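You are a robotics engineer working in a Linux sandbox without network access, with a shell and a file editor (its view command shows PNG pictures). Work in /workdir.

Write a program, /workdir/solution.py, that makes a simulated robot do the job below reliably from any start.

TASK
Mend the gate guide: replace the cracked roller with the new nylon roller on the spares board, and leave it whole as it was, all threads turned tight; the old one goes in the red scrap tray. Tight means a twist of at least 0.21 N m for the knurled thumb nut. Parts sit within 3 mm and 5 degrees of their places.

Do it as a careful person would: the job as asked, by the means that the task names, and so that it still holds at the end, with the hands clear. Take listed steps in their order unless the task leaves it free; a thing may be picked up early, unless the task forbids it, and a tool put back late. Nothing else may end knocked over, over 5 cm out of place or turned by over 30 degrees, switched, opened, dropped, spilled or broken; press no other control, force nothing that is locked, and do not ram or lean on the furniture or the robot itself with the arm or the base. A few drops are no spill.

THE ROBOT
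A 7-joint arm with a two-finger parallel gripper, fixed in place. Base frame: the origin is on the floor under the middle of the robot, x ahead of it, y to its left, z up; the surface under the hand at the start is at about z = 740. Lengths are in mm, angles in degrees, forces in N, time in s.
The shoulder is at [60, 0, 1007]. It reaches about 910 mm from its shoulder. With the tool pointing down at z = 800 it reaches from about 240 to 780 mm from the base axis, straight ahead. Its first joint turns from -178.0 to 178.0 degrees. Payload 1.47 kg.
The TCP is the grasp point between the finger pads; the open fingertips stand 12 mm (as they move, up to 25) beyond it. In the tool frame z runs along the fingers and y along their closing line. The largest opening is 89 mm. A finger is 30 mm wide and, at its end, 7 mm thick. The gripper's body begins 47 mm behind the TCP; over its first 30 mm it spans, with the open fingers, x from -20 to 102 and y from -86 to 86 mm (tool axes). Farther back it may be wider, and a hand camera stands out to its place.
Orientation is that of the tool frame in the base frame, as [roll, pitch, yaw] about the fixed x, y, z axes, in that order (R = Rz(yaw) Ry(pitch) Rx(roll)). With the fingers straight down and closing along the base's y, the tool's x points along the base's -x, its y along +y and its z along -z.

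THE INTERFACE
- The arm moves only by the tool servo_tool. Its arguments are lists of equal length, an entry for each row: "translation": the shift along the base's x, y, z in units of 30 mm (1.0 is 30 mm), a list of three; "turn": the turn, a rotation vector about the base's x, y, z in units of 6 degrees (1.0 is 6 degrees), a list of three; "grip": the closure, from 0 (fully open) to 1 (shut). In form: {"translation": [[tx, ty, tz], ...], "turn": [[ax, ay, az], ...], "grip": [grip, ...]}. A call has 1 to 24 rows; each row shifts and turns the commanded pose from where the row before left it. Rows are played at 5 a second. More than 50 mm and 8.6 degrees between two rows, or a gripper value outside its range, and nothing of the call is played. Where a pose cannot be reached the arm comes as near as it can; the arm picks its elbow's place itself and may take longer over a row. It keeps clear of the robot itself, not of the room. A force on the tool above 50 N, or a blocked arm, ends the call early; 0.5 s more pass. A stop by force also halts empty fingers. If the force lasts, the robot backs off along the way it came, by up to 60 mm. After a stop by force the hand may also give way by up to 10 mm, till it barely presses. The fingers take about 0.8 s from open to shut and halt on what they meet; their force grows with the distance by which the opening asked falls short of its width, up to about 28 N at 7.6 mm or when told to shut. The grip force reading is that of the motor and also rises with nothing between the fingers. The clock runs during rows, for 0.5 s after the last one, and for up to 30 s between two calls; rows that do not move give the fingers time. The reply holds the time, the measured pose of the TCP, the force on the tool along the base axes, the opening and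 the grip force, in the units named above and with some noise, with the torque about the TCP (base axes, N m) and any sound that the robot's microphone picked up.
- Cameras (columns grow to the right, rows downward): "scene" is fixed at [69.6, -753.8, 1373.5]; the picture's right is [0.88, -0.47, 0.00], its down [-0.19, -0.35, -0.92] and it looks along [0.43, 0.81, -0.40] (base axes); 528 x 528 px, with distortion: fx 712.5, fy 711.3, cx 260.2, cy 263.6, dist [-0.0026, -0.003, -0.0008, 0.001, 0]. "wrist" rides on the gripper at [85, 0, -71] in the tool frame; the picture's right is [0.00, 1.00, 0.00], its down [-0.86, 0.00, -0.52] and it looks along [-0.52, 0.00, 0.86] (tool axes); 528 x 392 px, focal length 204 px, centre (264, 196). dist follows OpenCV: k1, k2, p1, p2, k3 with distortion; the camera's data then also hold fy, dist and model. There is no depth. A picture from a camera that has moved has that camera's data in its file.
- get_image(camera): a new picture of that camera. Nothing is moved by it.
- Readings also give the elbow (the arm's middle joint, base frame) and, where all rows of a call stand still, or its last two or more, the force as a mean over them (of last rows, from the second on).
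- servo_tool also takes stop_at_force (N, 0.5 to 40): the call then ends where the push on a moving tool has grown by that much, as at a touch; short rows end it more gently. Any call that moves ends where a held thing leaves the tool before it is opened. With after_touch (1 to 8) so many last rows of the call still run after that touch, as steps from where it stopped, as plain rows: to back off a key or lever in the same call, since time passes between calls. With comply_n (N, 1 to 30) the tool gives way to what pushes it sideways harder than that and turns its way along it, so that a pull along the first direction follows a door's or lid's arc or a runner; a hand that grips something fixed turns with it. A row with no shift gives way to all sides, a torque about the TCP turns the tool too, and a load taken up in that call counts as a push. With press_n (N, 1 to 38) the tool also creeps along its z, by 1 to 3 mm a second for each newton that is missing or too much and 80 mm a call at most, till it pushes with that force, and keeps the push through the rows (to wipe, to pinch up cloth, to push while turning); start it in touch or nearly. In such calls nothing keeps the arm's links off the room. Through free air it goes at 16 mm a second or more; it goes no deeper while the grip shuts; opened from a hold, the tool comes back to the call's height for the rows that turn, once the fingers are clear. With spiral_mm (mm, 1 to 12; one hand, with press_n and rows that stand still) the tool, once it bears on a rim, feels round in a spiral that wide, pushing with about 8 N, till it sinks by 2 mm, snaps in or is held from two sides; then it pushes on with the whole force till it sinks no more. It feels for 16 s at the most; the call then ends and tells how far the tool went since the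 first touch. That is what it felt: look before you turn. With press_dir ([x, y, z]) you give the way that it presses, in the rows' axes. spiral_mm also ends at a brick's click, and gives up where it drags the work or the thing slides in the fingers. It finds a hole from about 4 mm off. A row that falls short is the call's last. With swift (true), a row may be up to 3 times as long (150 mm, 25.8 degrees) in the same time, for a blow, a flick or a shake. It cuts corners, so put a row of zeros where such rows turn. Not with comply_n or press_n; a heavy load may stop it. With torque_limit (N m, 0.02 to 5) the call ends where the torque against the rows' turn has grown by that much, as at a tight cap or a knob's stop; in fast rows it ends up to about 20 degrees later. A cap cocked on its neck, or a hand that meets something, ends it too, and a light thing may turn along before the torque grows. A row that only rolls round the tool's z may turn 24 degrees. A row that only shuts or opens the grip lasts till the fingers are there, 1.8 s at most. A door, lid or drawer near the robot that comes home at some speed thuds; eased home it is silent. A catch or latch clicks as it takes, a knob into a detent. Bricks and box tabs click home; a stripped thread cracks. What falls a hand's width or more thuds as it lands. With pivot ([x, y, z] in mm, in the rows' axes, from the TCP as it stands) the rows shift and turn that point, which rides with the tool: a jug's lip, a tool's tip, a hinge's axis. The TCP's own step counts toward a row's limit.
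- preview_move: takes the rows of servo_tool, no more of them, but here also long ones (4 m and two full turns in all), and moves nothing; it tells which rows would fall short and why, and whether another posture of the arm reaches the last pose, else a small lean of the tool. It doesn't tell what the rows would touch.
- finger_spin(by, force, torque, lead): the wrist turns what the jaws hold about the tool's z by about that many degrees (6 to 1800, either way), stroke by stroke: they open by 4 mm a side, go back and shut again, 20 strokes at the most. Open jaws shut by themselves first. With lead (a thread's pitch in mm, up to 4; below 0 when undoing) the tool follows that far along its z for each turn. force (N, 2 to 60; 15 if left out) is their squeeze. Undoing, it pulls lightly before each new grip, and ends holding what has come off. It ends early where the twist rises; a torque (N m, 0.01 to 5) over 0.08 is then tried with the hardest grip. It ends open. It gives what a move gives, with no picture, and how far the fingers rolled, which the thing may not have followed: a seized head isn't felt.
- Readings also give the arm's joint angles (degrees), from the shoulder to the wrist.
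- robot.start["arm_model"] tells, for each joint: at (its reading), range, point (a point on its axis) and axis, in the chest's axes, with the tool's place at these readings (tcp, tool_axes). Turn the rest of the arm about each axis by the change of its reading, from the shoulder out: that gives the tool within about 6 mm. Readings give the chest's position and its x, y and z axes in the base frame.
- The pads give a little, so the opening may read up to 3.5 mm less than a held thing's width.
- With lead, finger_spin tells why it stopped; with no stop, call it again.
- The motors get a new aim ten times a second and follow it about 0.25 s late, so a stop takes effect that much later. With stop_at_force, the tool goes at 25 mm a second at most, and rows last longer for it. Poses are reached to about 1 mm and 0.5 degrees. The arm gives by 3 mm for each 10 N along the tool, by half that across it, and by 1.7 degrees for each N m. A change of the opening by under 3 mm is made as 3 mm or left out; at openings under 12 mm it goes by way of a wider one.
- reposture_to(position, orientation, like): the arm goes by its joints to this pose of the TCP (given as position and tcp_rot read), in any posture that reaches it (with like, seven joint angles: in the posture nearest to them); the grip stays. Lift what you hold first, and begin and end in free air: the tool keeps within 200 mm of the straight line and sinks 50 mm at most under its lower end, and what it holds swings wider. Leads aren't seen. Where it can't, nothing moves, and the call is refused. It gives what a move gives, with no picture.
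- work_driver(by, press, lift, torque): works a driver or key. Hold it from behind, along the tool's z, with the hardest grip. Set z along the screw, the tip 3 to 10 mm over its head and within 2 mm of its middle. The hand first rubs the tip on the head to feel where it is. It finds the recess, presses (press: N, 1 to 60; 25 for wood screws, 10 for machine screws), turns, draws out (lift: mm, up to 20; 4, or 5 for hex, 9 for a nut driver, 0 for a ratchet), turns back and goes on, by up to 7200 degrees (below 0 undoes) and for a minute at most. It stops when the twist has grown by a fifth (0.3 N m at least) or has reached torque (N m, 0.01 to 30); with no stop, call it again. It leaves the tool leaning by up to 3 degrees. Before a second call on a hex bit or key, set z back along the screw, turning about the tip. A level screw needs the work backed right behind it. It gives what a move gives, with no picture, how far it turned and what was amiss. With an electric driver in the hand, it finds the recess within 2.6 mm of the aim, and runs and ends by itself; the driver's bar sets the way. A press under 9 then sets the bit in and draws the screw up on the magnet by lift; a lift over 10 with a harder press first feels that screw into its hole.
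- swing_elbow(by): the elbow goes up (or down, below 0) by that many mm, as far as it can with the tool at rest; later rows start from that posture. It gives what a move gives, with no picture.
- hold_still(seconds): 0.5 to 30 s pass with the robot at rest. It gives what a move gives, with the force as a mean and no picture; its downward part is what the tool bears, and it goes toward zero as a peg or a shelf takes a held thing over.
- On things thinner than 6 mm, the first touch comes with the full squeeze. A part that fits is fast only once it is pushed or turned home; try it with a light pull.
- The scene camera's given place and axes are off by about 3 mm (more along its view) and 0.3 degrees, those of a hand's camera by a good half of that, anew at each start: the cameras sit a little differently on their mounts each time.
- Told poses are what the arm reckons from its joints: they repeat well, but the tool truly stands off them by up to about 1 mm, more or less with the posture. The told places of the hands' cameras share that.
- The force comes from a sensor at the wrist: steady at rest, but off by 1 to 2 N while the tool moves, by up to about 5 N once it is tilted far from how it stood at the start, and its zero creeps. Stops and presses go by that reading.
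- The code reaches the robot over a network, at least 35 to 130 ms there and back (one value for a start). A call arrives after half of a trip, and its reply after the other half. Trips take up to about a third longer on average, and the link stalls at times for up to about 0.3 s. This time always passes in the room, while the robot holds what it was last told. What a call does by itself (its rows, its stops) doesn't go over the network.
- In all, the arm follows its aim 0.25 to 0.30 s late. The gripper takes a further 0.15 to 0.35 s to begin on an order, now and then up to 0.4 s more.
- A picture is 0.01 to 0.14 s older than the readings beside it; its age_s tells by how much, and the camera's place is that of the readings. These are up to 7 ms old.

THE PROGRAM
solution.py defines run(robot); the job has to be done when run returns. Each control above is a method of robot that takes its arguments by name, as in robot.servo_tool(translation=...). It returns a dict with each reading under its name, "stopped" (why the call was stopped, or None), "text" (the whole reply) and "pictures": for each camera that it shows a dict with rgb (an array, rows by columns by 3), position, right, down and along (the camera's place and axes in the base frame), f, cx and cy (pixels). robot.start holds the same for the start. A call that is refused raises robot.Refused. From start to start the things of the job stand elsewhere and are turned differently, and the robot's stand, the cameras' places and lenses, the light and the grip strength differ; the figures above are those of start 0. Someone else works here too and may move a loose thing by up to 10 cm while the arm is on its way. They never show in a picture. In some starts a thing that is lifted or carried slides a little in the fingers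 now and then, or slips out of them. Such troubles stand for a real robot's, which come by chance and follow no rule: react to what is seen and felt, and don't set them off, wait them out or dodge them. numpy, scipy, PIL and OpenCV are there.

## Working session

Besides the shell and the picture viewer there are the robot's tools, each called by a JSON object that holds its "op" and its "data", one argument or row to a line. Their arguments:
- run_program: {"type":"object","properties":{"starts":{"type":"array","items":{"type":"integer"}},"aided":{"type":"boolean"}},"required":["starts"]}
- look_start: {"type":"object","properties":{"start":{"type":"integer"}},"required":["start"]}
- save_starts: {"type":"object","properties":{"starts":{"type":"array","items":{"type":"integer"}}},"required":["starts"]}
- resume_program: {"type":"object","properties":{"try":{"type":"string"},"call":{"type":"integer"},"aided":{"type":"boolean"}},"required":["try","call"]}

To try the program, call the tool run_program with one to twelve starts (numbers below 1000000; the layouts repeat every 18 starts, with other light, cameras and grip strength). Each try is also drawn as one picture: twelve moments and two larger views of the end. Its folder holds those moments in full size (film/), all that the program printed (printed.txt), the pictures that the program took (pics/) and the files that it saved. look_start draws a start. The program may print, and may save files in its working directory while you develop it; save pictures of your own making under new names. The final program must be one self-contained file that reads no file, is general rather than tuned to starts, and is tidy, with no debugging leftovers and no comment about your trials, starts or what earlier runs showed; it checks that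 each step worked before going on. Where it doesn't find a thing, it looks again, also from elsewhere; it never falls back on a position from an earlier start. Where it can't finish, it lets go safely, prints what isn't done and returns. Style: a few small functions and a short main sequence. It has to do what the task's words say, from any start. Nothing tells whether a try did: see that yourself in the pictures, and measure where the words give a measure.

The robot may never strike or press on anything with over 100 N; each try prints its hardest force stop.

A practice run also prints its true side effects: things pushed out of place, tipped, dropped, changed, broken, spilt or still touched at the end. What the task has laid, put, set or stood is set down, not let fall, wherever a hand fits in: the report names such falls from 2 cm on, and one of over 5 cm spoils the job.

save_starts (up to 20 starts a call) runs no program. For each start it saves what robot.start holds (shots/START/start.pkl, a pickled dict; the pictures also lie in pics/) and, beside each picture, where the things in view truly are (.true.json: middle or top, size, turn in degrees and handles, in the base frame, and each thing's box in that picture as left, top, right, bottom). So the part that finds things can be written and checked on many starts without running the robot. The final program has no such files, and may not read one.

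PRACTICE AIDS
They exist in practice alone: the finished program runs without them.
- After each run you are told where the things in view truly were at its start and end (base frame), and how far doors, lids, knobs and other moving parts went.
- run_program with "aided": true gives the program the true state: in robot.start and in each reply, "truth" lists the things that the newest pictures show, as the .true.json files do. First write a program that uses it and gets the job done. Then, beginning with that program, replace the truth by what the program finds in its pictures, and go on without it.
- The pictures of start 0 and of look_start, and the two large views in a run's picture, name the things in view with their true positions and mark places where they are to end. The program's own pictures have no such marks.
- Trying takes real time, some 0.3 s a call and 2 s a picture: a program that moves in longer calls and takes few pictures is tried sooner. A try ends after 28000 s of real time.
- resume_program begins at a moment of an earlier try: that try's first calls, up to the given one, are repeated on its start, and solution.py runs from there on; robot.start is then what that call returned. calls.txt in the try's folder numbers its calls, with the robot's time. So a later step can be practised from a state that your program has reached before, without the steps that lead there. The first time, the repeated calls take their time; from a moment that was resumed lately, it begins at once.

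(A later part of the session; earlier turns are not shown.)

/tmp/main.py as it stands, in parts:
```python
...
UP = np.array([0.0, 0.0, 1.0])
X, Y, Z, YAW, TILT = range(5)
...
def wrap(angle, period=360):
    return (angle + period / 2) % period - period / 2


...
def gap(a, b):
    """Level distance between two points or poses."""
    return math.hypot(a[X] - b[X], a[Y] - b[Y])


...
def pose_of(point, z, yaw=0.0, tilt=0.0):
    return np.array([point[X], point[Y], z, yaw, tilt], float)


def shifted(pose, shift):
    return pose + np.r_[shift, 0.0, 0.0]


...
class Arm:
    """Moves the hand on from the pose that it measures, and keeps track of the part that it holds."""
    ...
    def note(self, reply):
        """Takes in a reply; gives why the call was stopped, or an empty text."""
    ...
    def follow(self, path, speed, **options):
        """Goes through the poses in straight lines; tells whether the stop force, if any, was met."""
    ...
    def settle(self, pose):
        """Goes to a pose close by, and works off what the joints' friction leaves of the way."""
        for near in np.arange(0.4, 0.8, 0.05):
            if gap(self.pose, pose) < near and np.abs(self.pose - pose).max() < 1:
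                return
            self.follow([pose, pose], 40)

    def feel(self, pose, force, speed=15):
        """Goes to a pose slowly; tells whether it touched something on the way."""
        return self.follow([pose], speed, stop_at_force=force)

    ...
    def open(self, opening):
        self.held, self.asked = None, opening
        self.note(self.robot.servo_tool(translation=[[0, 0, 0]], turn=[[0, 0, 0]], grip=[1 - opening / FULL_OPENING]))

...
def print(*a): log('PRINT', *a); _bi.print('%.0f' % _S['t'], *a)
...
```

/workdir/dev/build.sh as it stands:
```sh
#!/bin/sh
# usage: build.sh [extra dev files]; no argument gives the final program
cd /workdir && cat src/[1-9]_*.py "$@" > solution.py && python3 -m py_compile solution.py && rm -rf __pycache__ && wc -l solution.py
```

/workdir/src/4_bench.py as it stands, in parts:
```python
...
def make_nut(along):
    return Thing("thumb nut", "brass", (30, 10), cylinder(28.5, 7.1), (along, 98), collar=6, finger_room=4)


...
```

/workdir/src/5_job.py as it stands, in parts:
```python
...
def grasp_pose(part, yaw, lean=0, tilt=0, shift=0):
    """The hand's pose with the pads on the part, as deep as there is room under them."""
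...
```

{"op": "resume_program", "data": {
  "try": "038_start201",
  "call": 363,
  "aided": true
}}

```text
start 201: the program ran to its end; ended at 1323 s after 80 calls; force stops 0; side effects: none; picture: runs/039_start201/film.png
truly, at the start (base frame, mm): gate guide base middle [548.0, 259.0, 789.0], turned -109.0 degrees; nylon roller middle [562.0, 302.0, 786.0], turned -109.0 degrees; roller spacer middle [562.0, 302.0, 812.0], turned -109.0 degrees; nylon roller middle [540.0, 460.0, 775.0], turned 0.0 degrees; roller spacer middle [533.0, 217.0, 812.0], turned -109.0 degrees; guide bridge middle [548.0, 259.0, 823.0], turned -109.0 degrees; knurled thumb nut middle [562.0, 302.0, 835.0], turned -109.0 degrees; knurled thumb nut middle [533.0, 217.0, 835.0], turned -109.0 degrees; cracked roller middle [533.0, 217.0, 786.0], turned -109.0 degrees; guide scrap top [623.0, -27.0, 744.0], turned -63.0 degrees; red scrap tray middle [623.0, -27.0, 757.0], turned -63.0 degrees
truly, at the end (base frame, mm): gate guide base middle [546.0, 259.0, 789.0], turned -109.0 degrees; nylon roller middle [561.0, 302.0, 786.0], turned -109.0 degrees; roller spacer middle [561.0, 302.0, 812.0], turned -109.0 degrees; nylon roller middle [531.0, 216.0, 786.0], turned 0.0 degrees; roller spacer middle [531.0, 216.0, 812.0], turned -110.0 degrees; guide bridge middle [546.0, 258.0, 823.0], turned -109.0 degrees; knurled thumb nut middle [561.0, 302.0, 835.0], turned 159.0 degrees; knurled thumb nut middle [531.0, 217.0, 835.0], turned -47.0 degrees; cracked roller middle [624.0, -25.0, 764.0], turned -109.0 degrees; guide scrap top [623.0, -27.0, 744.0], turned -63.0 degrees; red scrap tray middle [623.0, -27.0, 757.0], turned -63.0 degrees; leaflet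 middle [846.0, 249.0, 873.0], turned -91.0 degrees; spares board middle [611.0, 524.0, 747.0], turned -85.0 degrees
nut yaw 159.0 -> 158.0 twist on [0.15, 0.12, 0.12, 0.16, 0.12, 0.12, 0.09, 0.03, 0.11, 0.12, 0.1, 0.11, 0.1, 0.1]
twist off [-0.21, -0.24, -0.22, -0.17, -0.14, -0.24, -0.15, -0.21, -0.18, -0.16, -0.17, -0.18] yaw 159.0
nut yaw -50.0 -> -51.0 twist on [0.21, 0.26, 0.36]
twist off [-0.07, -0.1, -0.19, -0.14, -0.24, -0.17, -0.18, -0.19, -0.1, -0.11, -0.1, -0.17] yaw -47.0
```

{"op": "resume_program", "data": {
  "try": "038_start210",
  "call": 372,
  "aided": true
}}

```text
start 210: the program ran to its end; ended at 1389 s after 94 calls; force stops 0; side effects: none; picture: runs/040_start210/film.png
truly, at the start (base frame, mm): gate guide base middle [251.0, -466.0, 789.0], turned -175.0 degrees; nylon roller middle [296.0, -462.0, 786.0], turned -175.0 degrees; roller spacer middle [296.0, -462.0, 812.0], turned -175.0 degrees; nylon roller middle [254.0, -590.0, 760.0], turned 144.0 degrees; roller spacer middle [206.0, -469.0, 812.0], turned -175.0 degrees; guide bridge middle [251.0, -466.0, 823.0], turned -175.0 degrees; knurled thumb nut middle [296.0, -462.0, 835.0], turned -175.0 degrees; knurled thumb nut middle [206.0, -469.0, 835.0], turned -175.0 degrees; cracked roller middle [206.0, -469.0, 786.0], turned -175.0 degrees; guide scrap top [-8.0, -557.0, 744.0], turned -172.0 degrees; red scrap tray middle [-8.0, -557.0, 757.0], turned -172.0 degrees; leaflet middle [260.0, -750.0, 873.0], turned 180.0 degrees
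truly, at the end (base frame, mm): gate guide base middle [249.0, -462.0, 789.0], turned -176.0 degrees; nylon roller middle [294.0, -459.0, 786.0], turned -176.0 degrees; roller spacer middle [294.0, -459.0, 812.0], turned -176.0 degrees; nylon roller middle [204.0, -465.0, 786.0], turned 144.0 degrees; roller spacer middle [204.0, -465.0, 812.0], turned -176.0 degrees; guide bridge middle [250.0, -461.0, 823.0], turned -176.0 degrees; knurled thumb nut middle [294.0, -459.0, 835.0], turned 6.0 degrees; knurled thumb nut middle [204.0, -465.0, 835.0], turned 33.0 degrees; cracked roller middle [-9.0, -557.0, 764.0], turned -174.0 degrees; red scrap tray middle [-8.0, -557.0, 757.0], turned -172.0 degrees; leaflet middle [260.0, -750.0, 873.0], turned 180.0 degrees; spares board middle [508.0, -534.0, 747.0], turned -178.0 degrees
nut yaw 5.0 -> 4.0 twist on [-0.07, 0.2, 0.11, 0.16, 0.15, 0.15, 0.17, 0.2, 0.17, 0.14, 0.16, 0.12, 0.15, 0.18]
twist off [-0.07, -0.12, -0.1, -0.1, -0.1, -0.12, -0.1, -0.06, 0.01, -0.1, -0.1, -0.15] yaw 6.0
nut yaw 31.0 -> 30.0 twist on [0.22, 0.2, 0.24, 0.15, 0.16, 0.22, 0.19, 0.22, 0.22, 0.22, 0.2, 0.24, 0.29]
twist off [-0.15, -0.19, -0.12, -0.22, -0.18, -0.2, -0.1, -0.23, -0.18, -0.14, -0.21, -0.1] yaw 33.0
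```

```bash
cd /workdir && cat > dev/twist.py <<'E'


def run(robot):
    arm = Arm(robot)
    def nuts(cams=('scene', 'wrist')):
        T = {tuple(t['centre']): t for c in cams for t in robot.get_image(camera=c)['truth'] if 'thumb nut' in t['name']}
        return list(T.values())
    yaw = arm.pose[YAW]
    for t in nuts():
        nut = make_nut(45); nut.pose = pose_of(t['centre'], 838, yaw)
        pose = grasp_pose(nut, yaw); arm.asked = 48
        arm.follow([shifted(pose, 60 * UP)], 100); arm.settle(shifted(pose, 25 * UP)); arm.feel(pose, 5); arm.settle(pose)
        m0 = robot.hold_still(seconds=1)['moment'][2]; arm.open(0); print('nut', t['yaw'], 'grip', robot.hold_still(seconds=1)['finger_force'])
        for way, n in ((-1, 6), (1, 14), (-1, 18)):
            out = []
            for i in range(n):
                rep = robot.servo_tool(translation=[[0, 0, 0]] * 3, turn=[[0, 0, way * 1 / 6]] * 3, grip=[1] * 3); arm.note(rep)
                u = min(nuts(('wrist',)), key=lambda u: gap(u['centre'], t['centre']))
                out.append('%.0f/%.0f:%.2f' % (arm.pose[YAW] - yaw, wrap(u['yaw'] - t['yaw']), rep['moment'][2] - m0))
            print(way, ' '.join(out))
        arm.open(48); arm.follow([shifted(arm.pose, 60 * UP)], 100)
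E
dev/build.sh dev/twist.py
```

```text
1236 solution.py
```

{"op": "resume_program", "data": {
  "try": "038_start201",
  "call": 363,
  "aided": true
}}

```text
start 201: the program ran to its end; ended at 1353 s after 175 calls; force stops 0; side effects: none; picture: runs/041_start201/film.png
truly, at the start (base frame, mm): gate guide base middle [548.0, 259.0, 789.0], turned -109.0 degrees; nylon roller middle [562.0, 302.0, 786.0], turned -109.0 degrees; roller spacer middle [562.0, 302.0, 812.0], turned -109.0 degrees; nylon roller middle [540.0, 460.0, 775.0], turned 0.0 degrees; roller spacer middle [533.0, 217.0, 812.0], turned -109.0 degrees; guide bridge middle [548.0, 259.0, 823.0], turned -109.0 degrees; knurled thumb nut middle [562.0, 302.0, 835.0], turned -109.0 degrees; knurled thumb nut middle [533.0, 217.0, 835.0], turned -109.0 degrees; cracked roller middle [533.0, 217.0, 786.0], turned -109.0 degrees; guide scrap top [623.0, -27.0, 744.0], turned -63.0 degrees; red scrap tray middle [623.0, -27.0, 757.0], turned -63.0 degrees
truly, at the end (base frame, mm): gate guide base middle [546.0, 259.0, 789.0], turned -109.0 degrees; nylon roller middle [561.0, 301.0, 786.0], turned -109.0 degrees; roller spacer middle [561.0, 301.0, 812.0], turned -109.0 degrees; nylon roller middle [531.0, 216.0, 786.0], turned -1.0 degrees; roller spacer middle [531.0, 216.0, 812.0], turned -110.0 degrees; guide bridge middle [546.0, 258.0, 823.0], turned -109.0 degrees; knurled thumb nut middle [561.0, 302.0, 835.0], turned 159.0 degrees; knurled thumb nut middle [531.0, 217.0, 835.0], turned -50.0 degrees; cracked roller middle [624.0, -25.0, 764.0], turned -109.0 degrees; guide scrap top [623.0, -27.0, 744.0], turned -63.0 degrees; red scrap tray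 middle [623.0, -27.0, 757.0], turned -63.0 degrees; leaflet middle [846.0, 249.0, 873.0], turned -91.0 degrees; spares board middle [611.0, 524.0, 747.0], turned -85.0 degrees
nut 159.0 grip 28.3
-1 -2/0:0.24 -6/0:0.14 -9/0:0.15 -12/0:0.19 -14/0:0.23 -17/-1:0.36
1 -15/0:-0.24 -12/0:-0.37 -9/3:-0.24 -6/6:-0.15 -3/9:-0.16 -0/12:-0.15 3/15:-0.11 6/18:-0.06 9/21:-0.06 12/24:-0.07 15/27:-0.04 18/30:-0.04 21/33:-0.01 24/36:-0.03
-1 21/33:0.03 18/30:0.01 15/27:0.05 12/24:0.04 9/21:0.05 6/18:0.11 3/15:0.09 0/12:0.16 -2/10:0.18 -5/7:0.22 -8/6:0.27 -11/4:0.28 -14/3:0.35 -17/1:0.34 -20/1:0.29 -23/0:0.28 -26/0:0.22 -29/0:0.23
nut -50.0 grip 28.1
-1 -2/0:0.36 -5/-1:0.35 -8/-1:0.25 -11/-1:0.23 -14/-1:0.18 -17/-1:0.17
1 -15/-1:-0.35 -12/-1:-0.25 -9/0:-0.24 -6/0:-0.18 -3/0:-0.19 -0/1:-0.17 3/1:-0.28 6/1:-0.31 9/4:-0.25 12/6:-0.15 15/10:-0.11 18/13:-0.11 21/16:-0.07 24/19:-0.07
-1 21/16:0.11 18/13:0.12 15/11:0.17 13/10:0.17 10/8:0.21 7/6:0.27 4/4:0.29 1/3:0.37 -2/2:0.33 -5/1:0.29 -8/1:0.26 -12/1:0.22 -14/1:0.18 -17/1:0.24 -20/1:0.37 -23/0:0.41 -26/0:0.33 -29/0:0.28
```

{"op": "resume_program", "data": {
  "try": "038_start210",
  "call": 372,
  "aided": true
}}

```text
start 210: the program ran to its end; ended at 1407 s after 173 calls; force stops 0; side effects: none; picture: runs/042_start210/film.png
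truly, at the start (base frame, mm): gate guide base middle [251.0, -466.0, 789.0], turned -175.0 degrees; nylon roller middle [296.0, -462.0, 786.0], turned -175.0 degrees; roller spacer middle [296.0, -462.0, 812.0], turned -175.0 degrees; nylon roller middle [254.0, -590.0, 760.0], turned 144.0 degrees; roller spacer middle [206.0, -469.0, 812.0], turned -175.0 degrees; guide bridge middle [251.0, -466.0, 823.0], turned -175.0 degrees; knurled thumb nut middle [296.0, -462.0, 835.0], turned -175.0 degrees; knurled thumb nut middle [206.0, -469.0, 835.0], turned -175.0 degrees; cracked roller middle [206.0, -469.0, 786.0], turned -175.0 degrees; guide scrap top [-8.0, -557.0, 744.0], turned -172.0 degrees; red scrap tray middle [-8.0, -557.0, 757.0], turned -172.0 degrees; leaflet middle [260.0, -750.0, 873.0], turned 180.0 degrees
truly, at the end (base frame, mm): gate guide base middle [249.0, -462.0, 789.0], turned -176.0 degrees; nylon roller middle [294.0, -459.0, 786.0], turned -176.0 degrees; roller spacer middle [294.0, -459.0, 812.0], turned -176.0 degrees; nylon roller middle [204.0, -464.0, 786.0], turned 144.0 degrees; roller spacer middle [204.0, -464.0, 812.0], turned -176.0 degrees; guide bridge middle [250.0, -461.0, 823.0], turned -176.0 degrees; knurled thumb nut middle [294.0, -459.0, 835.0], turned 5.0 degrees; knurled thumb nut middle [204.0, -465.0, 835.0], turned 30.0 degrees; cracked roller middle [-9.0, -557.0, 764.0], turned -174.0 degrees; guide scrap top [-8.0, -557.0, 744.0], turned -172.0 degrees; red scrap tray middle [-8.0, -557.0, 757.0], turned -172.0 degrees; leaflet middle [260.0, -750.0, 873.0], turned 180.0 degrees; spares board middle [508.0, -534.0, 747.0], turned -178.0 degrees
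nut 5.0 grip 27.7
-1 -3/0:0.22 -6/0:0.13 -8/0:0.18 -11/0:0.21 -14/-1:0.34 -17/-1:0.35
1 -15/-1:-0.15 -12/-1:-0.24 -10/0:-0.32 -6/2:-0.35 -3/5:-0.23 -0/8:-0.15 3/11:-0.13 6/14:-0.08 9/17:-0.05 12/20:-0.04 15/23:-0.04 18/26:-0.02 21/29:-0.03 24/32:-0.01
-1 21/29:0.01 18/27:0.03 15/23:0.05 12/20:0.07 9/17:0.08 6/14:0.08 4/12:0.10 1/9:0.16 -2/8:0.22 -6/6:0.23 -8/4:0.25 -11/3:0.35 -14/1:0.36 -17/1:0.27 -20/0:0.22 -23/0:0.21 -26/0:0.20 -29/0:0.19
nut 31.0 grip 28.1
-1 -3/0:0.16 -5/0:0.27 -9/-1:0.15 -11/-1:0.45 -14/-2:0.35 -17/-2:0.34
1 -15/-2:-0.23 -12/-2:-0.15 -10/-1:-0.17 -6/-1:-0.28 -3/-1:-0.25 -1/0:-0.37 2/3:-0.35 6/6:-0.21 8/9:-0.17 12/12:-0.09 15/15:-0.08 18/18:-0.08 21/21:-0.07 24/24:-0.06
-1 21/21:0.08 18/18:0.11 15/16:0.10 12/13:0.14 9/10:0.17 6/7:0.25 3/7:0.18 1/6:0.23 -2/5:0.32 -5/3:0.38 -8/1:0.39 -11/0:0.38 -14/0:0.37 -17/0:0.23 -20/-1:0.20 -24/-1:0.20 -27/-1:0.16 -29/-1:0.19
```

```bash
cd /workdir && dev/build.sh && md5sum solution.py dev/final_v1.py
```

```text
1215 solution.py
3ef6b5f4a0f2928ed727ed3e2c55a47f  solution.py
3ef6b5f4a0f2928ed727ed3e2c55a47f  dev/final_v1.py
```

{"op": "run_program", "data": {
  "starts": [212,213,214,215,216,217,9230,40517,77003,123458,500011,987654],
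  "aided": false
}}

```text
start 212: the program ran to its end; ended at 1266 s after 360 calls; force stops 0; side effects: none; picture: runs/043_start212/film.png
truly, at the start (base frame, mm): gate guide base middle [539.0, -394.0, 789.0], turned -154.0 degrees; nylon roller middle [580.0, -374.0, 786.0], turned -154.0 degrees; roller spacer middle [580.0, -374.0, 812.0], turned -154.0 degrees; nylon roller middle [655.0, -218.0, 775.0], turned 158.0 degrees; roller spacer middle [499.0, -413.0, 812.0], turned -154.0 degrees; guide bridge middle [539.0, -394.0, 823.0], turned -154.0 degrees; knurled thumb nut middle [580.0, -374.0, 835.0], turned -154.0 degrees; knurled thumb nut middle [499.0, -413.0, 835.0], turned -154.0 degrees; cracked roller middle [499.0, -413.0, 786.0], turned -154.0 degrees; guide scrap top [407.0, -578.0, 744.0], turned -145.0 degrees
truly, at the end (base frame, mm): gate guide base middle [537.0, -391.0, 789.0], turned -154.0 degrees; nylon roller middle [578.0, -372.0, 786.0], turned -154.0 degrees; roller spacer middle [578.0, -372.0, 812.0], turned -154.0 degrees; nylon roller middle [497.0, -411.0, 786.0], turned 156.0 degrees; roller spacer middle [497.0, -410.0, 812.0], turned -152.0 degrees; guide bridge middle [538.0, -391.0, 823.0], turned -154.0 degrees; knurled thumb nut middle [578.0, -371.0, 835.0], turned 39.0 degrees; knurled thumb nut middle [497.0, -411.0, 835.0], turned -138.0 degrees; cracked roller middle [409.0, -578.0, 764.0], turned -154.0 degrees; guide scrap top [407.0, -578.0, 744.0], turned -145.0 degrees
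The gate guide is mended.

start 213: the program ran to its end; ended at 1329 s after 416 calls; force stops 0; side effects: none; picture: runs/043_start213/film.png
truly, at the start (base frame, mm): gate guide base middle [658.0, 283.0, 789.0], turned -97.0 degrees; nylon roller middle [664.0, 328.0, 786.0], turned -97.0 degrees; roller spacer middle [664.0, 328.0, 812.0], turned -97.0 degrees; nylon roller middle [726.0, 565.0, 775.0], turned -35.0 degrees; guide bridge middle [658.0, 283.0, 823.0], turned -97.0 degrees; knurled thumb nut middle [664.0, 328.0, 835.0], turned -97.0 degrees; knurled thumb nut middle [652.0, 239.0, 835.0], turned -97.0 degrees; cracked roller middle [652.0, 239.0, 786.0], turned -97.0 degrees; guide scrap top [664.0, -30.0, 744.0], turned -77.0 degrees
truly, at the end (base frame, mm): gate guide base middle [656.0, 282.0, 789.0], turned -98.0 degrees; nylon roller middle [662.0, 327.0, 786.0], turned -98.0 degrees; roller spacer middle [662.0, 327.0, 812.0], turned -98.0 degrees; nylon roller middle [649.0, 237.0, 786.0], turned -65.0 degrees; guide bridge middle [655.0, 282.0, 823.0], turned -98.0 degrees; knurled thumb nut middle [662.0, 327.0, 835.0], turned -59.0 degrees; knurled thumb nut middle [650.0, 237.0, 835.0], turned 94.0 degrees; cracked roller middle [664.0, -29.0, 764.0], turned -97.0 degrees; guide scrap top [664.0, -30.0, 744.0], turned -77.0 degrees
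put on the thumb nut: the fingers don't hold it
The gate guide is mended.

start 214: the program ran to its end; ended at 1279 s after 396 calls; force stops 0; side effects: none; picture: runs/043_start214/film.png
truly, at the start (base frame, mm): gate guide base middle [559.0, 275.0, 789.0], turned -88.0 degrees; nylon roller middle [557.0, 320.0, 786.0], turned -88.0 degrees; roller spacer middle [557.0, 320.0, 812.0], turned -88.0 degrees; nylon roller middle [642.0, 517.0, 775.0], turned -92.0 degrees; roller spacer middle [561.0, 230.0, 812.0], turned -88.0 degrees; guide bridge middle [559.0, 275.0, 823.0], turned -88.0 degrees; knurled thumb nut middle [557.0, 320.0, 835.0], turned -88.0 degrees; knurled thumb nut middle [561.0, 230.0, 835.0], turned -88.0 degrees; cracked roller middle [561.0, 230.0, 786.0], turned -88.0 degrees; guide scrap top [593.0, -11.0, 744.0], turned -93.0 degrees; red scrap tray middle [593.0, -11.0, 757.0], turned -93.0 degrees
truly, at the end (base frame, mm): gate guide base middle [558.0, 275.0, 789.0], turned -88.0 degrees; nylon roller middle [557.0, 320.0, 786.0], turned -88.0 degrees; roller spacer middle [557.0, 320.0, 812.0], turned -88.0 degrees; nylon roller middle [560.0, 230.0, 786.0], turned -106.0 degrees; roller spacer middle [560.0, 230.0, 812.0], turned -94.0 degrees; guide bridge middle [558.0, 275.0, 823.0], turned -88.0 degrees; knurled thumb nut middle [557.0, 320.0, 835.0], turned 138.0 degrees; knurled thumb nut middle [560.0, 230.0, 835.0], turned 128.0 degrees; cracked roller middle [594.0, -10.0, 764.0], turned -93.0 degrees; guide scrap top [593.0, -11.0, 744.0], turned -93.0 degrees; red scrap tray middle [593.0, -11.0, 757.0], turned -93.0 degrees
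put on the new roller: the fingers don't hold it
The gate guide is mended.

start 215: the program ran to its end; ended at 1336 s after 396 calls; force stops 0; side effects: none; picture: runs/043_start215/film.png
truly, at the start (base frame, mm): gate guide base middle [470.0, 307.0, 789.0], turned -65.0 degrees; nylon roller middle [451.0, 348.0, 786.0], turned -65.0 degrees; roller spacer middle [451.0, 348.0, 812.0], turned -65.0 degrees; nylon roller middle [572.0, 467.0, 760.0], turned -1.0 degrees; roller spacer middle [488.0, 267.0, 812.0], turned -65.0 degrees; guide bridge middle [470.0, 307.0, 823.0], turned -65.0 degrees; knurled thumb nut middle [451.0, 348.0, 835.0], turned -65.0 degrees; knurled thumb nut middle [488.0, 267.0, 835.0], turned -65.0 degrees; cracked roller middle [488.0, 267.0, 786.0], turned -65.0 degrees; guide scrap top [562.0, 81.0, 744.0], turned -62.0 degrees; red scrap tray middle [562.0, 81.0, 757.0], turned -62.0 degrees
truly, at the end (base frame, mm): gate guide base middle [467.0, 306.0, 789.0], turned -65.0 degrees; nylon roller middle [448.0, 347.0, 786.0], turned -65.0 degrees; roller spacer middle [448.0, 347.0, 812.0], turned -65.0 degrees; nylon roller middle [486.0, 265.0, 786.0], turned 167.0 degrees; roller spacer middle [486.0, 265.0, 812.0], turned -65.0 degrees; guide bridge middle [467.0, 305.0, 823.0], turned -66.0 degrees; knurled thumb nut middle [449.0, 347.0, 835.0], turned -39.0 degrees; knurled thumb nut middle [486.0, 265.0, 835.0], turned -48.0 degrees; cracked roller middle [563.0, 81.0, 764.0], turned -65.0 degrees; guide scrap top [562.0, 81.0, 744.0], turned -62.0 degrees; red scrap tray middle [562.0, 81.0, 757.0], turned -62.0 degrees
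The gate guide is mended.

start 216: the program ran to its end; ended at 1289 s after 394 calls; force stops 0; side effects: none; picture: runs/043_start216/film.png
truly, at the start (base frame, mm): gate guide base middle [610.0, 250.0, 789.0], turned -60.0 degrees; nylon roller middle [587.0, 289.0, 786.0], turned -60.0 degrees; roller spacer middle [587.0, 289.0, 812.0], turned -60.0 degrees; nylon roller middle [633.0, 547.0, 775.0], turned -29.0 degrees; roller spacer middle [632.0, 211.0, 812.0], turned -60.0 degrees; guide bridge middle [610.0, 250.0, 823.0], turned -60.0 degrees; knurled thumb nut middle [587.0, 289.0, 835.0], turned -60.0 degrees; knurled thumb nut middle [632.0, 211.0, 835.0], turned -60.0 degrees; cracked roller middle [632.0, 211.0, 786.0], turned -60.0 degrees; guide scrap top [664.0, 22.0, 744.0], turned -82.0 degrees
truly, at the end (base frame, mm): gate guide base middle [609.0, 249.0, 789.0], turned -60.0 degrees; nylon roller middle [587.0, 288.0, 786.0], turned -60.0 degrees; roller spacer middle [587.0, 288.0, 812.0], turned -60.0 degrees; nylon roller middle [632.0, 211.0, 786.0], turned -76.0 degrees; roller spacer middle [632.0, 210.0, 812.0], turned -60.0 degrees; guide bridge middle [610.0, 249.0, 823.0], turned -60.0 degrees; knurled thumb nut middle [587.0, 288.0, 835.0], turned -157.0 degrees; knurled thumb nut middle [632.0, 210.0, 835.0], turned 77.0 degrees; cracked roller middle [664.0, 22.0, 764.0], turned -60.0 degrees; guide scrap top [664.0, 22.0, 744.0], turned -82.0 degrees; red scrap tray middle [664.0, 22.0, 757.0], turned -82.0 degrees
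The gate guide is mended.

start 217: the program ran to its end; ended at 1242 s after 364 calls; force stops 0; side effects: none; picture: runs/043_start217/film.png
truly, at the start (base frame, mm): gate guide base middle [542.0, 239.0, 789.0], turned -128.0 degrees; nylon roller middle [569.0, 274.0, 786.0], turned -128.0 degrees; roller spacer middle [569.0, 274.0, 812.0], turned -128.0 degrees; nylon roller middle [724.0, 530.0, 775.0], turned -78.0 degrees; roller spacer middle [514.0, 204.0, 812.0], turned -128.0 degrees; guide bridge middle [542.0, 239.0, 823.0], turned -128.0 degrees; knurled thumb nut middle [569.0, 274.0, 835.0], turned -128.0 degrees; knurled thumb nut middle [514.0, 204.0, 835.0], turned -128.0 degrees; cracked roller middle [514.0, 204.0, 786.0], turned -128.0 degrees; guide scrap top [695.0, 15.0, 744.0], turned -109.0 degrees
truly, at the end (base frame, mm): gate guide base middle [540.0, 239.0, 789.0], turned -128.0 degrees; nylon roller middle [568.0, 274.0, 786.0], turned -128.0 degrees; roller spacer middle [568.0, 274.0, 812.0], turned -128.0 degrees; nylon roller middle [513.0, 204.0, 786.0], turned -59.0 degrees; roller spacer middle [513.0, 204.0, 812.0], turned -129.0 degrees; guide bridge middle [540.0, 239.0, 823.0], turned -128.0 degrees; knurled thumb nut middle [568.0, 274.0, 835.0], turned 172.0 degrees; knurled thumb nut middle [512.0, 204.0, 835.0], turned 177.0 degrees; cracked roller middle [695.0, 16.0, 764.0], turned -128.0 degrees; guide scrap top [695.0, 15.0, 744.0], turned -109.0 degrees
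The gate guide is mended.

start 9230: the program ran to its end; ended at 1256 s after 378 calls; force stops 0; side effects: none; picture: runs/043_start9230/film.png
truly, at the start (base frame, mm): gate guide base middle [539.0, -394.0, 789.0], turned -154.0 degrees; nylon roller middle [580.0, -374.0, 786.0], turned -154.0 degrees; roller spacer middle [580.0, -374.0, 812.0], turned -154.0 degrees; nylon roller middle [655.0, -218.0, 775.0], turned 158.0 degrees; roller spacer middle [499.0, -413.0, 812.0], turned -154.0 degrees; guide bridge middle [539.0, -394.0, 823.0], turned -154.0 degrees; knurled thumb nut middle [580.0, -374.0, 835.0], turned -154.0 degrees; knurled thumb nut middle [499.0, -413.0, 835.0], turned -154.0 degrees; cracked roller middle [499.0, -413.0, 786.0], turned -154.0 degrees; guide scrap top [407.0, -578.0, 744.0], turned -145.0 degrees
truly, at the end (base frame, mm): gate guide base middle [539.0, -394.0, 789.0], turned -154.0 degrees; nylon roller middle [580.0, -374.0, 786.0], turned -154.0 degrees; roller spacer middle [580.0, -374.0, 812.0], turned -154.0 degrees; nylon roller middle [499.0, -414.0, 786.0], turned 158.0 degrees; roller spacer middle [499.0, -414.0, 812.0], turned -155.0 degrees; guide bridge middle [539.0, -394.0, 823.0], turned -154.0 degrees; knurled thumb nut middle [580.0, -374.0, 835.0], turned -137.0 degrees; knurled thumb nut middle [499.0, -413.0, 835.0], turned 4.0 degrees; cracked roller middle [410.0, -580.0, 764.0], turned -154.0 degrees; guide scrap top [407.0, -578.0, 744.0], turned -145.0 degrees
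The gate guide is mended.

start 40517: the program ran to its end; ended at 1379 s after 437 calls; force stops 0; side effects: none; picture: runs/043_start40517/film.png
truly, at the start (base frame, mm): gate guide base middle [470.0, 307.0, 789.0], turned -65.0 degrees; nylon roller middle [451.0, 348.0, 786.0], turned -65.0 degrees; roller spacer middle [451.0, 348.0, 812.0], turned -65.0 degrees; nylon roller middle [572.0, 467.0, 760.0], turned -1.0 degrees; roller spacer middle [488.0, 267.0, 812.0], turned -65.0 degrees; guide bridge middle [470.0, 307.0, 823.0], turned -65.0 degrees; knurled thumb nut middle [451.0, 348.0, 835.0], turned -65.0 degrees; knurled thumb nut middle [488.0, 267.0, 835.0], turned -65.0 degrees; cracked roller middle [488.0, 267.0, 786.0], turned -65.0 degrees; guide scrap top [562.0, 81.0, 744.0], turned -62.0 degrees
truly, at the end (base frame, mm): gate guide base middle [470.0, 308.0, 789.0], turned -65.0 degrees; nylon roller middle [451.0, 348.0, 786.0], turned -65.0 degrees; roller spacer middle [451.0, 348.0, 812.0], turned -65.0 degrees; nylon roller middle [490.0, 267.0, 786.0], turned 168.0 degrees; roller spacer middle [489.0, 267.0, 812.0], turned -64.0 degrees; guide bridge middle [471.0, 308.0, 823.0], turned -65.0 degrees; knurled thumb nut middle [451.0, 348.0, 835.0], turned 154.0 degrees; knurled thumb nut middle [489.0, 267.0, 835.0], turned -47.0 degrees; cracked roller middle [564.0, 82.0, 764.0], turned -65.0 degrees; guide scrap top [562.0, 81.0, 744.0], turned -62.0 degrees; red scrap tray middle [562.0, 81.0, 757.0], turned -62.0 degrees
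put on the new roller: it has moved
The gate guide is mended.

start 77003: the program ran to its end; ended at 1392 s after 434 calls; force stops 0; side effects: none; picture: runs/043_start77003/film.png
truly, at the start (base frame, mm): gate guide base middle [470.0, 307.0, 789.0], turned -65.0 degrees; nylon roller middle [451.0, 348.0, 786.0], turned -65.0 degrees; roller spacer middle [451.0, 348.0, 812.0], turned -65.0 degrees; nylon roller middle [572.0, 467.0, 760.0], turned -1.0 degrees; roller spacer middle [488.0, 267.0, 812.0], turned -65.0 degrees; guide bridge middle [470.0, 307.0, 823.0], turned -65.0 degrees; knurled thumb nut middle [451.0, 348.0, 835.0], turned -65.0 degrees; knurled thumb nut middle [488.0, 267.0, 835.0], turned -65.0 degrees; cracked roller middle [488.0, 267.0, 786.0], turned -65.0 degrees; guide scrap top [562.0, 81.0, 744.0], turned -62.0 degrees
truly, at the end (base frame, mm): gate guide base middle [470.0, 307.0, 789.0], turned -65.0 degrees; nylon roller middle [451.0, 348.0, 786.0], turned -65.0 degrees; roller spacer middle [451.0, 348.0, 812.0], turned -65.0 degrees; nylon roller middle [488.0, 267.0, 786.0], turned 167.0 degrees; roller spacer middle [489.0, 267.0, 812.0], turned -65.0 degrees; guide bridge middle [470.0, 307.0, 823.0], turned -65.0 degrees; knurled thumb nut middle [451.0, 348.0, 835.0], turned 146.0 degrees; knurled thumb nut middle [488.0, 267.0, 835.0], turned 109.0 degrees; cracked roller middle [564.0, 83.0, 764.0], turned -65.0 degrees; guide scrap top [562.0, 81.0, 744.0], turned -62.0 degrees; red scrap tray middle [562.0, 81.0, 757.0], turned -62.0 degrees
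The gate guide is mended.

start 123458: the program ran to its end; ended at 1144 s after 418 calls; force stops 0; side effects: none; picture: runs/043_start123458/film.png
truly, at the start (base frame, mm): gate guide base middle [540.0, -393.0, 789.0], turned -154.0 degrees; nylon roller middle [580.0, -374.0, 786.0], turned -154.0 degrees; roller spacer middle [580.0, -374.0, 812.0], turned -154.0 degrees; nylon roller middle [655.0, -218.0, 775.0], turned 158.0 degrees; roller spacer middle [499.0, -413.0, 812.0], turned -154.0 degrees; guide bridge middle [540.0, -393.0, 823.0], turned -154.0 degrees; knurled thumb nut middle [580.0, -374.0, 835.0], turned -154.0 degrees; knurled thumb nut middle [499.0, -413.0, 835.0], turned -154.0 degrees; cracked roller middle [499.0, -413.0, 786.0], turned -154.0 degrees; guide scrap top [407.0, -578.0, 744.0], turned -145.0 degrees; red scrap tray middle [407.0, -578.0, 757.0], turned -145.0 degrees
truly, at the end (base frame, mm): gate guide base middle [539.0, -394.0, 789.0], turned -154.0 degrees; nylon roller middle [580.0, -374.0, 786.0], turned -154.0 degrees; roller spacer middle [580.0, -374.0, 812.0], turned -154.0 degrees; nylon roller middle [718.0, -347.0, 760.0], turned -122.0 degrees; roller spacer middle [348.0, -379.0, 746.0], turned -154.0 degrees; guide bridge middle [476.0, -251.0, 744.0], turned 89.0 degrees; knurled thumb nut middle [571.0, -219.0, 748.0], turned 82.0 degrees; knurled thumb nut middle [380.0, -314.0, 748.0], turned 39.0 degrees; cracked roller middle [409.0, -580.0, 764.0], turned -154.0 degrees; guide scrap top [407.0, -578.0, 744.0], turned -145.0 degrees
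put on the new roller: the fingers don't hold it
put on the new roller: something is in the fingers' way
put on the new roller: something is in the fingers' way
put on the new roller: something is in the fingers' way
put on the new roller: something is in the fingers' way
Not done: put on the new roller; put on the spacer; put on the bridge; put on the thumb nut; put on the thumb nut

start 500011: the program ran to its end; ended at 1182 s after 344 calls; force stops 0; side effects: none; picture: runs/043_start500011/film.png
truly, at the start (base frame, mm): gate guide base middle [498.0, 334.0, 789.0], turned -76.0 degrees; nylon roller middle [487.0, 378.0, 786.0], turned -76.0 degrees; roller spacer middle [487.0, 378.0, 812.0], turned -76.0 degrees; nylon roller middle [539.0, 507.0, 775.0], turned 167.0 degrees; roller spacer middle [508.0, 291.0, 812.0], turned -76.0 degrees; guide bridge middle [498.0, 334.0, 823.0], turned -76.0 degrees; knurled thumb nut middle [487.0, 378.0, 835.0], turned -76.0 degrees; knurled thumb nut middle [508.0, 291.0, 835.0], turned -76.0 degrees; cracked roller middle [508.0, 291.0, 786.0], turned -76.0 degrees; guide scrap top [569.0, 10.0, 744.0], turned -97.0 degrees
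truly, at the end (base frame, mm): gate guide base middle [496.0, 334.0, 789.0], turned -77.0 degrees; nylon roller middle [486.0, 378.0, 786.0], turned -77.0 degrees; roller spacer middle [486.0, 378.0, 812.0], turned -77.0 degrees; nylon roller middle [507.0, 290.0, 786.0], turned 165.0 degrees; roller spacer middle [507.0, 290.0, 812.0], turned -77.0 degrees; guide bridge middle [496.0, 334.0, 823.0], turned -77.0 degrees; knurled thumb nut middle [486.0, 378.0, 835.0], turned 161.0 degrees; knurled thumb nut middle [507.0, 290.0, 835.0], turned 139.0 degrees; cracked roller middle [570.0, 11.0, 764.0], turned -77.0 degrees; guide scrap top [569.0, 10.0, 744.0], turned -97.0 degrees; red scrap tray middle [569.0, 10.0, 757.0], turned -97.0 degrees
The gate guide is mended.

start 987654: the program ran to its end; ended at 1319 s after 408 calls; force stops 0; side effects: none; picture: runs/043_start987654/film.png
truly, at the start (base frame, mm): gate guide base middle [251.0, -466.0, 789.0], turned -175.0 degrees; nylon roller middle [296.0, -462.0, 786.0], turned -175.0 degrees; roller spacer middle [296.0, -462.0, 812.0], turned -175.0 degrees; nylon roller middle [254.0, -590.0, 760.0], turned 144.0 degrees; roller spacer middle [206.0, -469.0, 812.0], turned -175.0 degrees; guide bridge middle [251.0, -466.0, 823.0], turned -175.0 degrees; knurled thumb nut middle [296.0, -462.0, 835.0], turned -175.0 degrees; knurled thumb nut middle [206.0, -469.0, 835.0], turned -175.0 degrees; cracked roller middle [206.0, -469.0, 786.0], turned -175.0 degrees; guide scrap top [-8.0, -557.0, 744.0], turned -172.0 degrees; red scrap tray middle [-8.0, -557.0, 757.0], turned -172.0 degrees
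truly, at the end (base frame, mm): gate guide base middle [250.0, -465.0, 789.0], turned -175.0 degrees; nylon roller middle [295.0, -461.0, 786.0], turned -175.0 degrees; roller spacer middle [295.0, -461.0, 812.0], turned -175.0 degrees; nylon roller middle [205.0, -469.0, 786.0], turned 144.0 degrees; roller spacer middle [205.0, -468.0, 812.0], turned -176.0 degrees; guide bridge middle [250.0, -465.0, 823.0], turned -176.0 degrees; knurled thumb nut middle [295.0, -461.0, 835.0], turned -4.0 degrees; knurled thumb nut middle [205.0, -469.0, 835.0], turned 19.0 degrees; cracked roller middle [-7.0, -558.0, 764.0], turned -175.0 degrees; guide scrap top [-8.0, -557.0, 744.0], turned -172.0 degrees; red scrap tray middle [-8.0, -557.0, 757.0], turned -172.0 degrees; leaflet middle [260.0, -750.0, 873.0], turned 180.0 degrees
The gate guide is mended.
```

```bash
cd /workdir; ls runs/043_start123458/pics | tail -12; tail -32 runs/043_start123458/calls.txt | tr '\n' ';'; ls runs/043_start213/pics | tail -4; python3 - <<'E'
import glob,cv2,numpy as np
a=sorted(glob.glob('/workdir/runs/043_start123458/pics/*wrist.png'))
b=sorted(glob.glob('/workdir/runs/043_start213/pics/*wrist.png'))
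f=sorted(glob.glob('/workdir/runs/043_start213/film/*'))
print(len(a),a[-3:],b[-1],f[-3:])
ims=[cv2.imread(x) for x in a[-3:]]+[cv2.resize(cv2.imread(b[-1])[100:296,132:396],(528,392),interpolation=cv2.INTER_CUBIC)]
cv2.imwrite('/tmp/o.png',np.vstack([np.hstack(ims[:2]),np.hstack(ims[2:])]))
E
```

```text
425_wrist.json
425_wrist.png
428_wrist.json
428_wrist.png
431_wrist.json
431_wrist.png
440_wrist.json
440_wrist.png
443_wrist.json
443_wrist.png
447_wrist.json
447_wrist.png
387 1072.7 s get_image;388 1079.9 s servo_tool;389 1081.0 s hold_still;390 1081.0 s get_image;391 1083.6 s servo_tool;392 1084.7 s hold_still;393 1084.7 s get_image;394 1093.1 s servo_tool;395 1094.2 s hold_still;396 1094.2 s get_image;397 1096.6 s servo_tool;398 1097.6 s hold_still;399 1097.7 s get_image;400 1110.1 s servo_tool;401 1112.7 s servo_tool;402 1115.9 s servo_tool;403 1116.8 s servo_tool;404 1118.2 s servo_tool;405 1119.7 s servo_tool;406 1120.7 s hold_still;407 1120.8 s get_image;408 1123.4 s servo_tool;409 1124.4 s hold_still;410 1124.5 s get_image;411 1128.4 s preview_move;412 1130.6 s servo_tool;413 1131.7 s hold_still;414 1131.7 s get_image;415 1134.8 s servo_tool;416 1136.9 s servo_tool;417 1141.3 s servo_tool;418 1144.5 s reposture_to;437_wrist.json
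437_wrist.png
449_wrist.json
449_wrist.png
92 ['/workdir/runs/043_start123458/pics/440_wrist.png', '/workdir/runs/043_start123458/pics/443_wrist.png', '/workdir/runs/043_start123458/pics/447_wrist.png'] /workdir/runs/043_start213/pics/449_wrist.png ['/workdir/runs/043_start213/film/09_850s.png', '/workdir/runs/043_start213/film/10_1090s.png', '/workdir/runs/043_start213/film/11_1329s.png']
```

View /tmp/o.png

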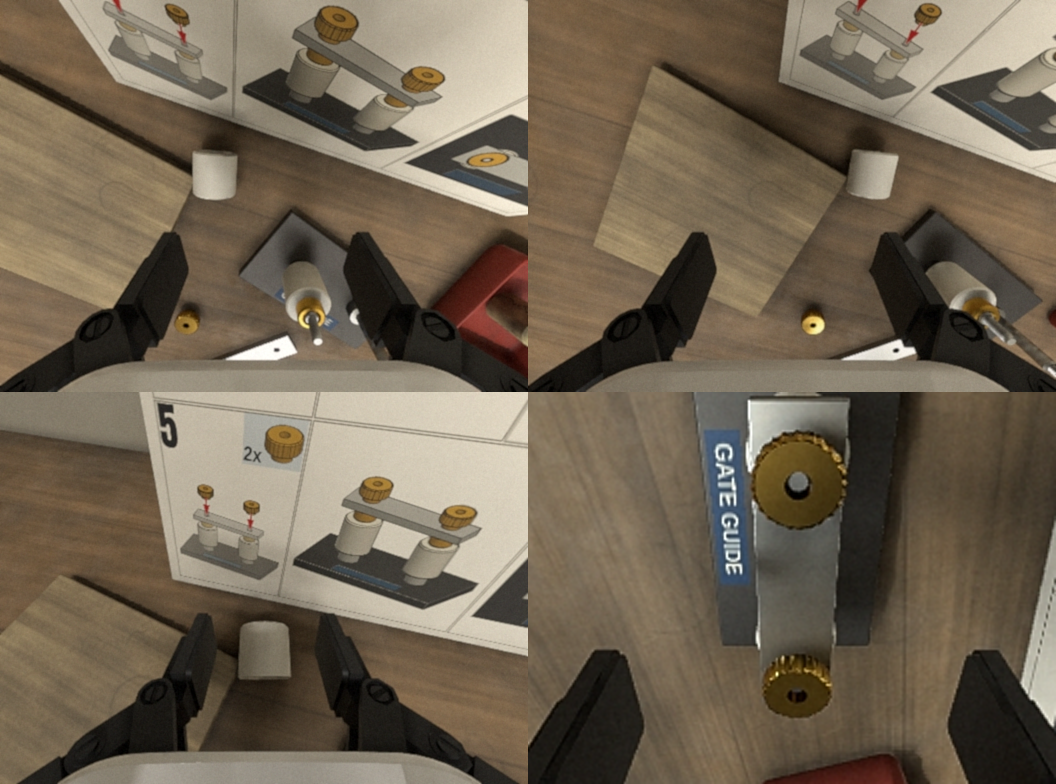

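```bash
cd /workdir && dev/build.sh dev/hook.py && python3 - <<'E'
import cv2
im=cv2.imread('/workdir/runs/043_start213/film/11_1329s.png'); print(im.shape)
h,w=im.shape[:2]; cv2.imwrite('/tmp/o.png',cv2.resize(im[int(h*.4):int(h*.85),int(w*.2):int(w*.8)],None,fx=3,fy=3,interpolation=cv2.INTER_CUBIC))
E
```

```text
1282 solution.py
(400, 640, 3)
```

View /tmp/o.png

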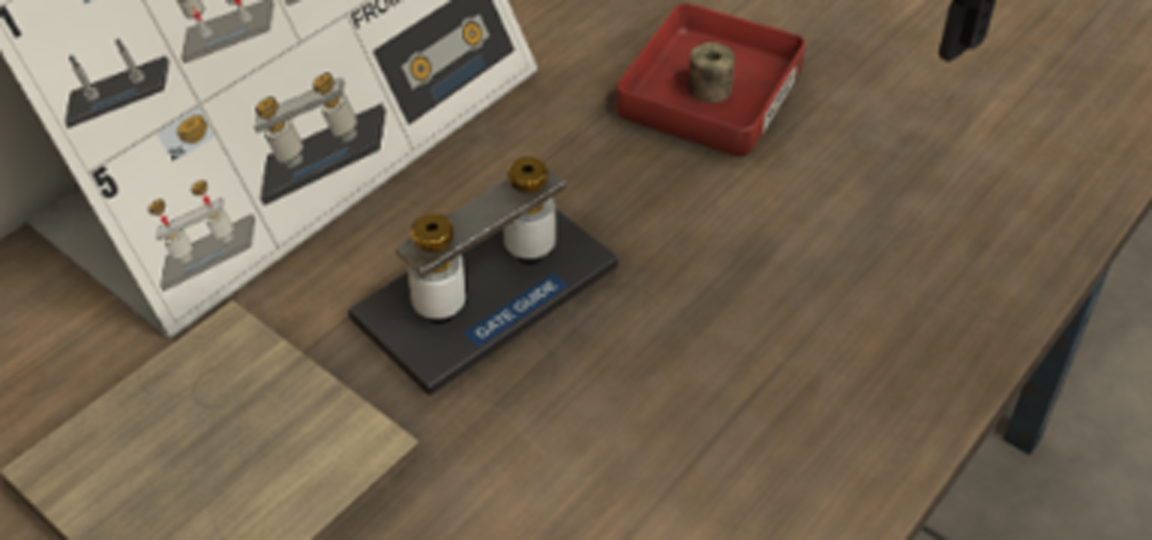

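{"op": "run_program", "data": {
  "starts": [123458],
  "aided": true
}}

```text
start 123458: the program ran to its end; ended at 1345 s after 428 calls; force stops 0; side effects: none; picture: runs/044_start123458/film.png
truly, at the start (base frame, mm): gate guide base middle [540.0, -393.0, 789.0], turned -154.0 degrees; nylon roller middle [580.0, -374.0, 786.0], turned -154.0 degrees; roller spacer middle [580.0, -374.0, 812.0], turned -154.0 degrees; nylon roller middle [655.0, -218.0, 775.0], turned 158.0 degrees; roller spacer middle [499.0, -413.0, 812.0], turned -154.0 degrees; guide bridge middle [540.0, -393.0, 823.0], turned -154.0 degrees; knurled thumb nut middle [580.0, -374.0, 835.0], turned -154.0 degrees; knurled thumb nut middle [499.0, -413.0, 835.0], turned -154.0 degrees; cracked roller middle [499.0, -413.0, 786.0], turned -154.0 degrees; guide scrap top [407.0, -578.0, 744.0], turned -145.0 degrees; red scrap tray middle [407.0, -578.0, 757.0], turned -145.0 degrees
truly, at the end (base frame, mm): gate guide base middle [541.0, -395.0, 789.0], turned -153.0 degrees; nylon roller middle [581.0, -375.0, 786.0], turned -153.0 degrees; roller spacer middle [581.0, -375.0, 812.0], turned -153.0 degrees; nylon roller middle [501.0, -415.0, 786.0], turned 152.0 degrees; roller spacer middle [500.0, -415.0, 812.0], turned -153.0 degrees; guide bridge middle [540.0, -395.0, 823.0], turned -154.0 degrees; knurled thumb nut middle [581.0, -375.0, 835.0], turned 29.0 degrees; knurled thumb nut middle [501.0, -415.0, 835.0], turned -70.0 degrees; cracked roller middle [409.0, -580.0, 764.0], turned -154.0 degrees; guide scrap top [407.0, -578.0, 744.0], turned -145.0 degrees
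1345 The gate guide is mended.
```

```bash
cd /workdir && cat dev/state.py; grep -n "put_on new" -A32 runs/044_start123458/log.txt | grep "pic \|put_on\|#" | sed 's/  */ /g' | cut -c1-110 | head -24; awk '$1>=215 && $1<=300 {printf "%s:%s ", $1, substr($4,1,3)}' runs/043_start123458/calls.txt
```

```text
# state.py RUN PIC : writes dev/st.py, which rebuilds the bench as it was at that picture
exec(open('/workdir/dev/t9.py').read())
import base64,zlib
run,n=sys.argv[1],int(sys.argv[2]); b=full_bench(run,n); x=L(f'/workdir/runs/{run}/p%03d.pkl'%n)
now=[(t.pose,t.mounted) for t in b.things]
k=next(k for k in range(20) if L(f'/workdir/runs/{run}/p%03d.pkl'%k)['tag']=='close_look'); pic,y=saved(f'/workdir/runs/{run}/p%03d.pkl'%k)
for t,(name,pose,m) in zip(b.things,y['things']): t.pose=pose; t.mounted=m
swap=gap(b.seat_of(b.old),b.old.pose)>20
for t in b.things:
    if t.mounted: pic.hide(placed(t.outline,t.pose))
b.close_look=lambda *a:(pic,b.guide.pose,1); b.learn_plate()
S=dict(things=now,marks=b.marks,spots=b.spots,mount=x['mount'],wood=x['wood'],swap=swap)
open('/workdir/dev/st.py','w').write('''
import base64 as _b64, zlib as _z
_ST=_pk.loads(_z.decompress(_b64.b64decode(%r)))
def _bench(robot):
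    b=Bench(robot); b.marks,b.spots,b.camera.mount,b.camera.wood=_ST['marks'],_ST['spots'],_ST['mount'],_ST['wood']
    if _ST['swap']:
        for p in (b.old,b.new,b.spacer,*b.sound): p.seat=(-p.seat[0],p.seat[1])
    for t,(pose,m) in zip(b.things,_ST['things']): t.pose,t.mounted=pose,m
    return b
'''%base64.b64encode(zlib.compress(pickle.dumps(S))))
381: 752.7 < put_on new roller[ 501.46 -415.72 786.03 26.8 0. ] = None TRUTH [502.0, -414.0, 786.0] 153.0 0 cp
382- 752.7 > put_on spacer[ 347.57 -379.51 746. 26.1 0. ]
384- 757.4 #231 servo_ 15 [277.0, -386.3, 864.0] [-179.9, -14.8, -52.8] F [-0.8, 0.1, -0.5] Mz 0.05 w 88.8 j [
385- 758.4 pic 33 examine call 233
386- 761.1 #234 servo_ 8 [373.2, -313.9, 863.9] [-180.0, -14.9, -52.9] F [-0.9, 0.0, -0.3] Mz 0.05 w 88.8 j [-
387- 762.1 pic 34 examine call 236
410- 767.4 #238 servo_ 12 [541.1, -394.9, 894.8] [-179.9, -0.1, 26.6] F [-0.9, 0.2, -0.5] Mz 0.02 w 88.5 j [6,
411- 768.5 pic 35 close_look call 240
215:hol 216:get 217:ser 218:hol 219:get 220:ser 221:hol 222:get 223:ser 224:hol 225:get 226:ser 227:hol 228:get 229:ser 230:hol 231:get 232:ser 233:hol 234:get 235:ser 236:hol 237:get 238:ser 239:hol 240:get 241:ser 242:hol 243:get 244:ser 245:hol 246:get 247:ser 248:ser 249:ser 250:ser 251:ser 252:ser 253:ser 254:ser 255:hol 256:get 257:ser 258:hol 259:get 260:pre 261:ser 262:hol 263:get 264:ser 265:ser 266:ser 267:ser 268:hol 269:get 270:ser 271:hol 272:get 273:ser 274:hol 275:get 276:ser 277:hol 278:get 279:ser 280:hol 281:get 282:ser 283:hol 284:get 285:ser 286:hol 287:get 288:ser 289:hol 290:get 291:ser 292:hol 293:get 294:ser 295:hol 296:get 297:ser 298:hol 299:get 300:ser 
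```

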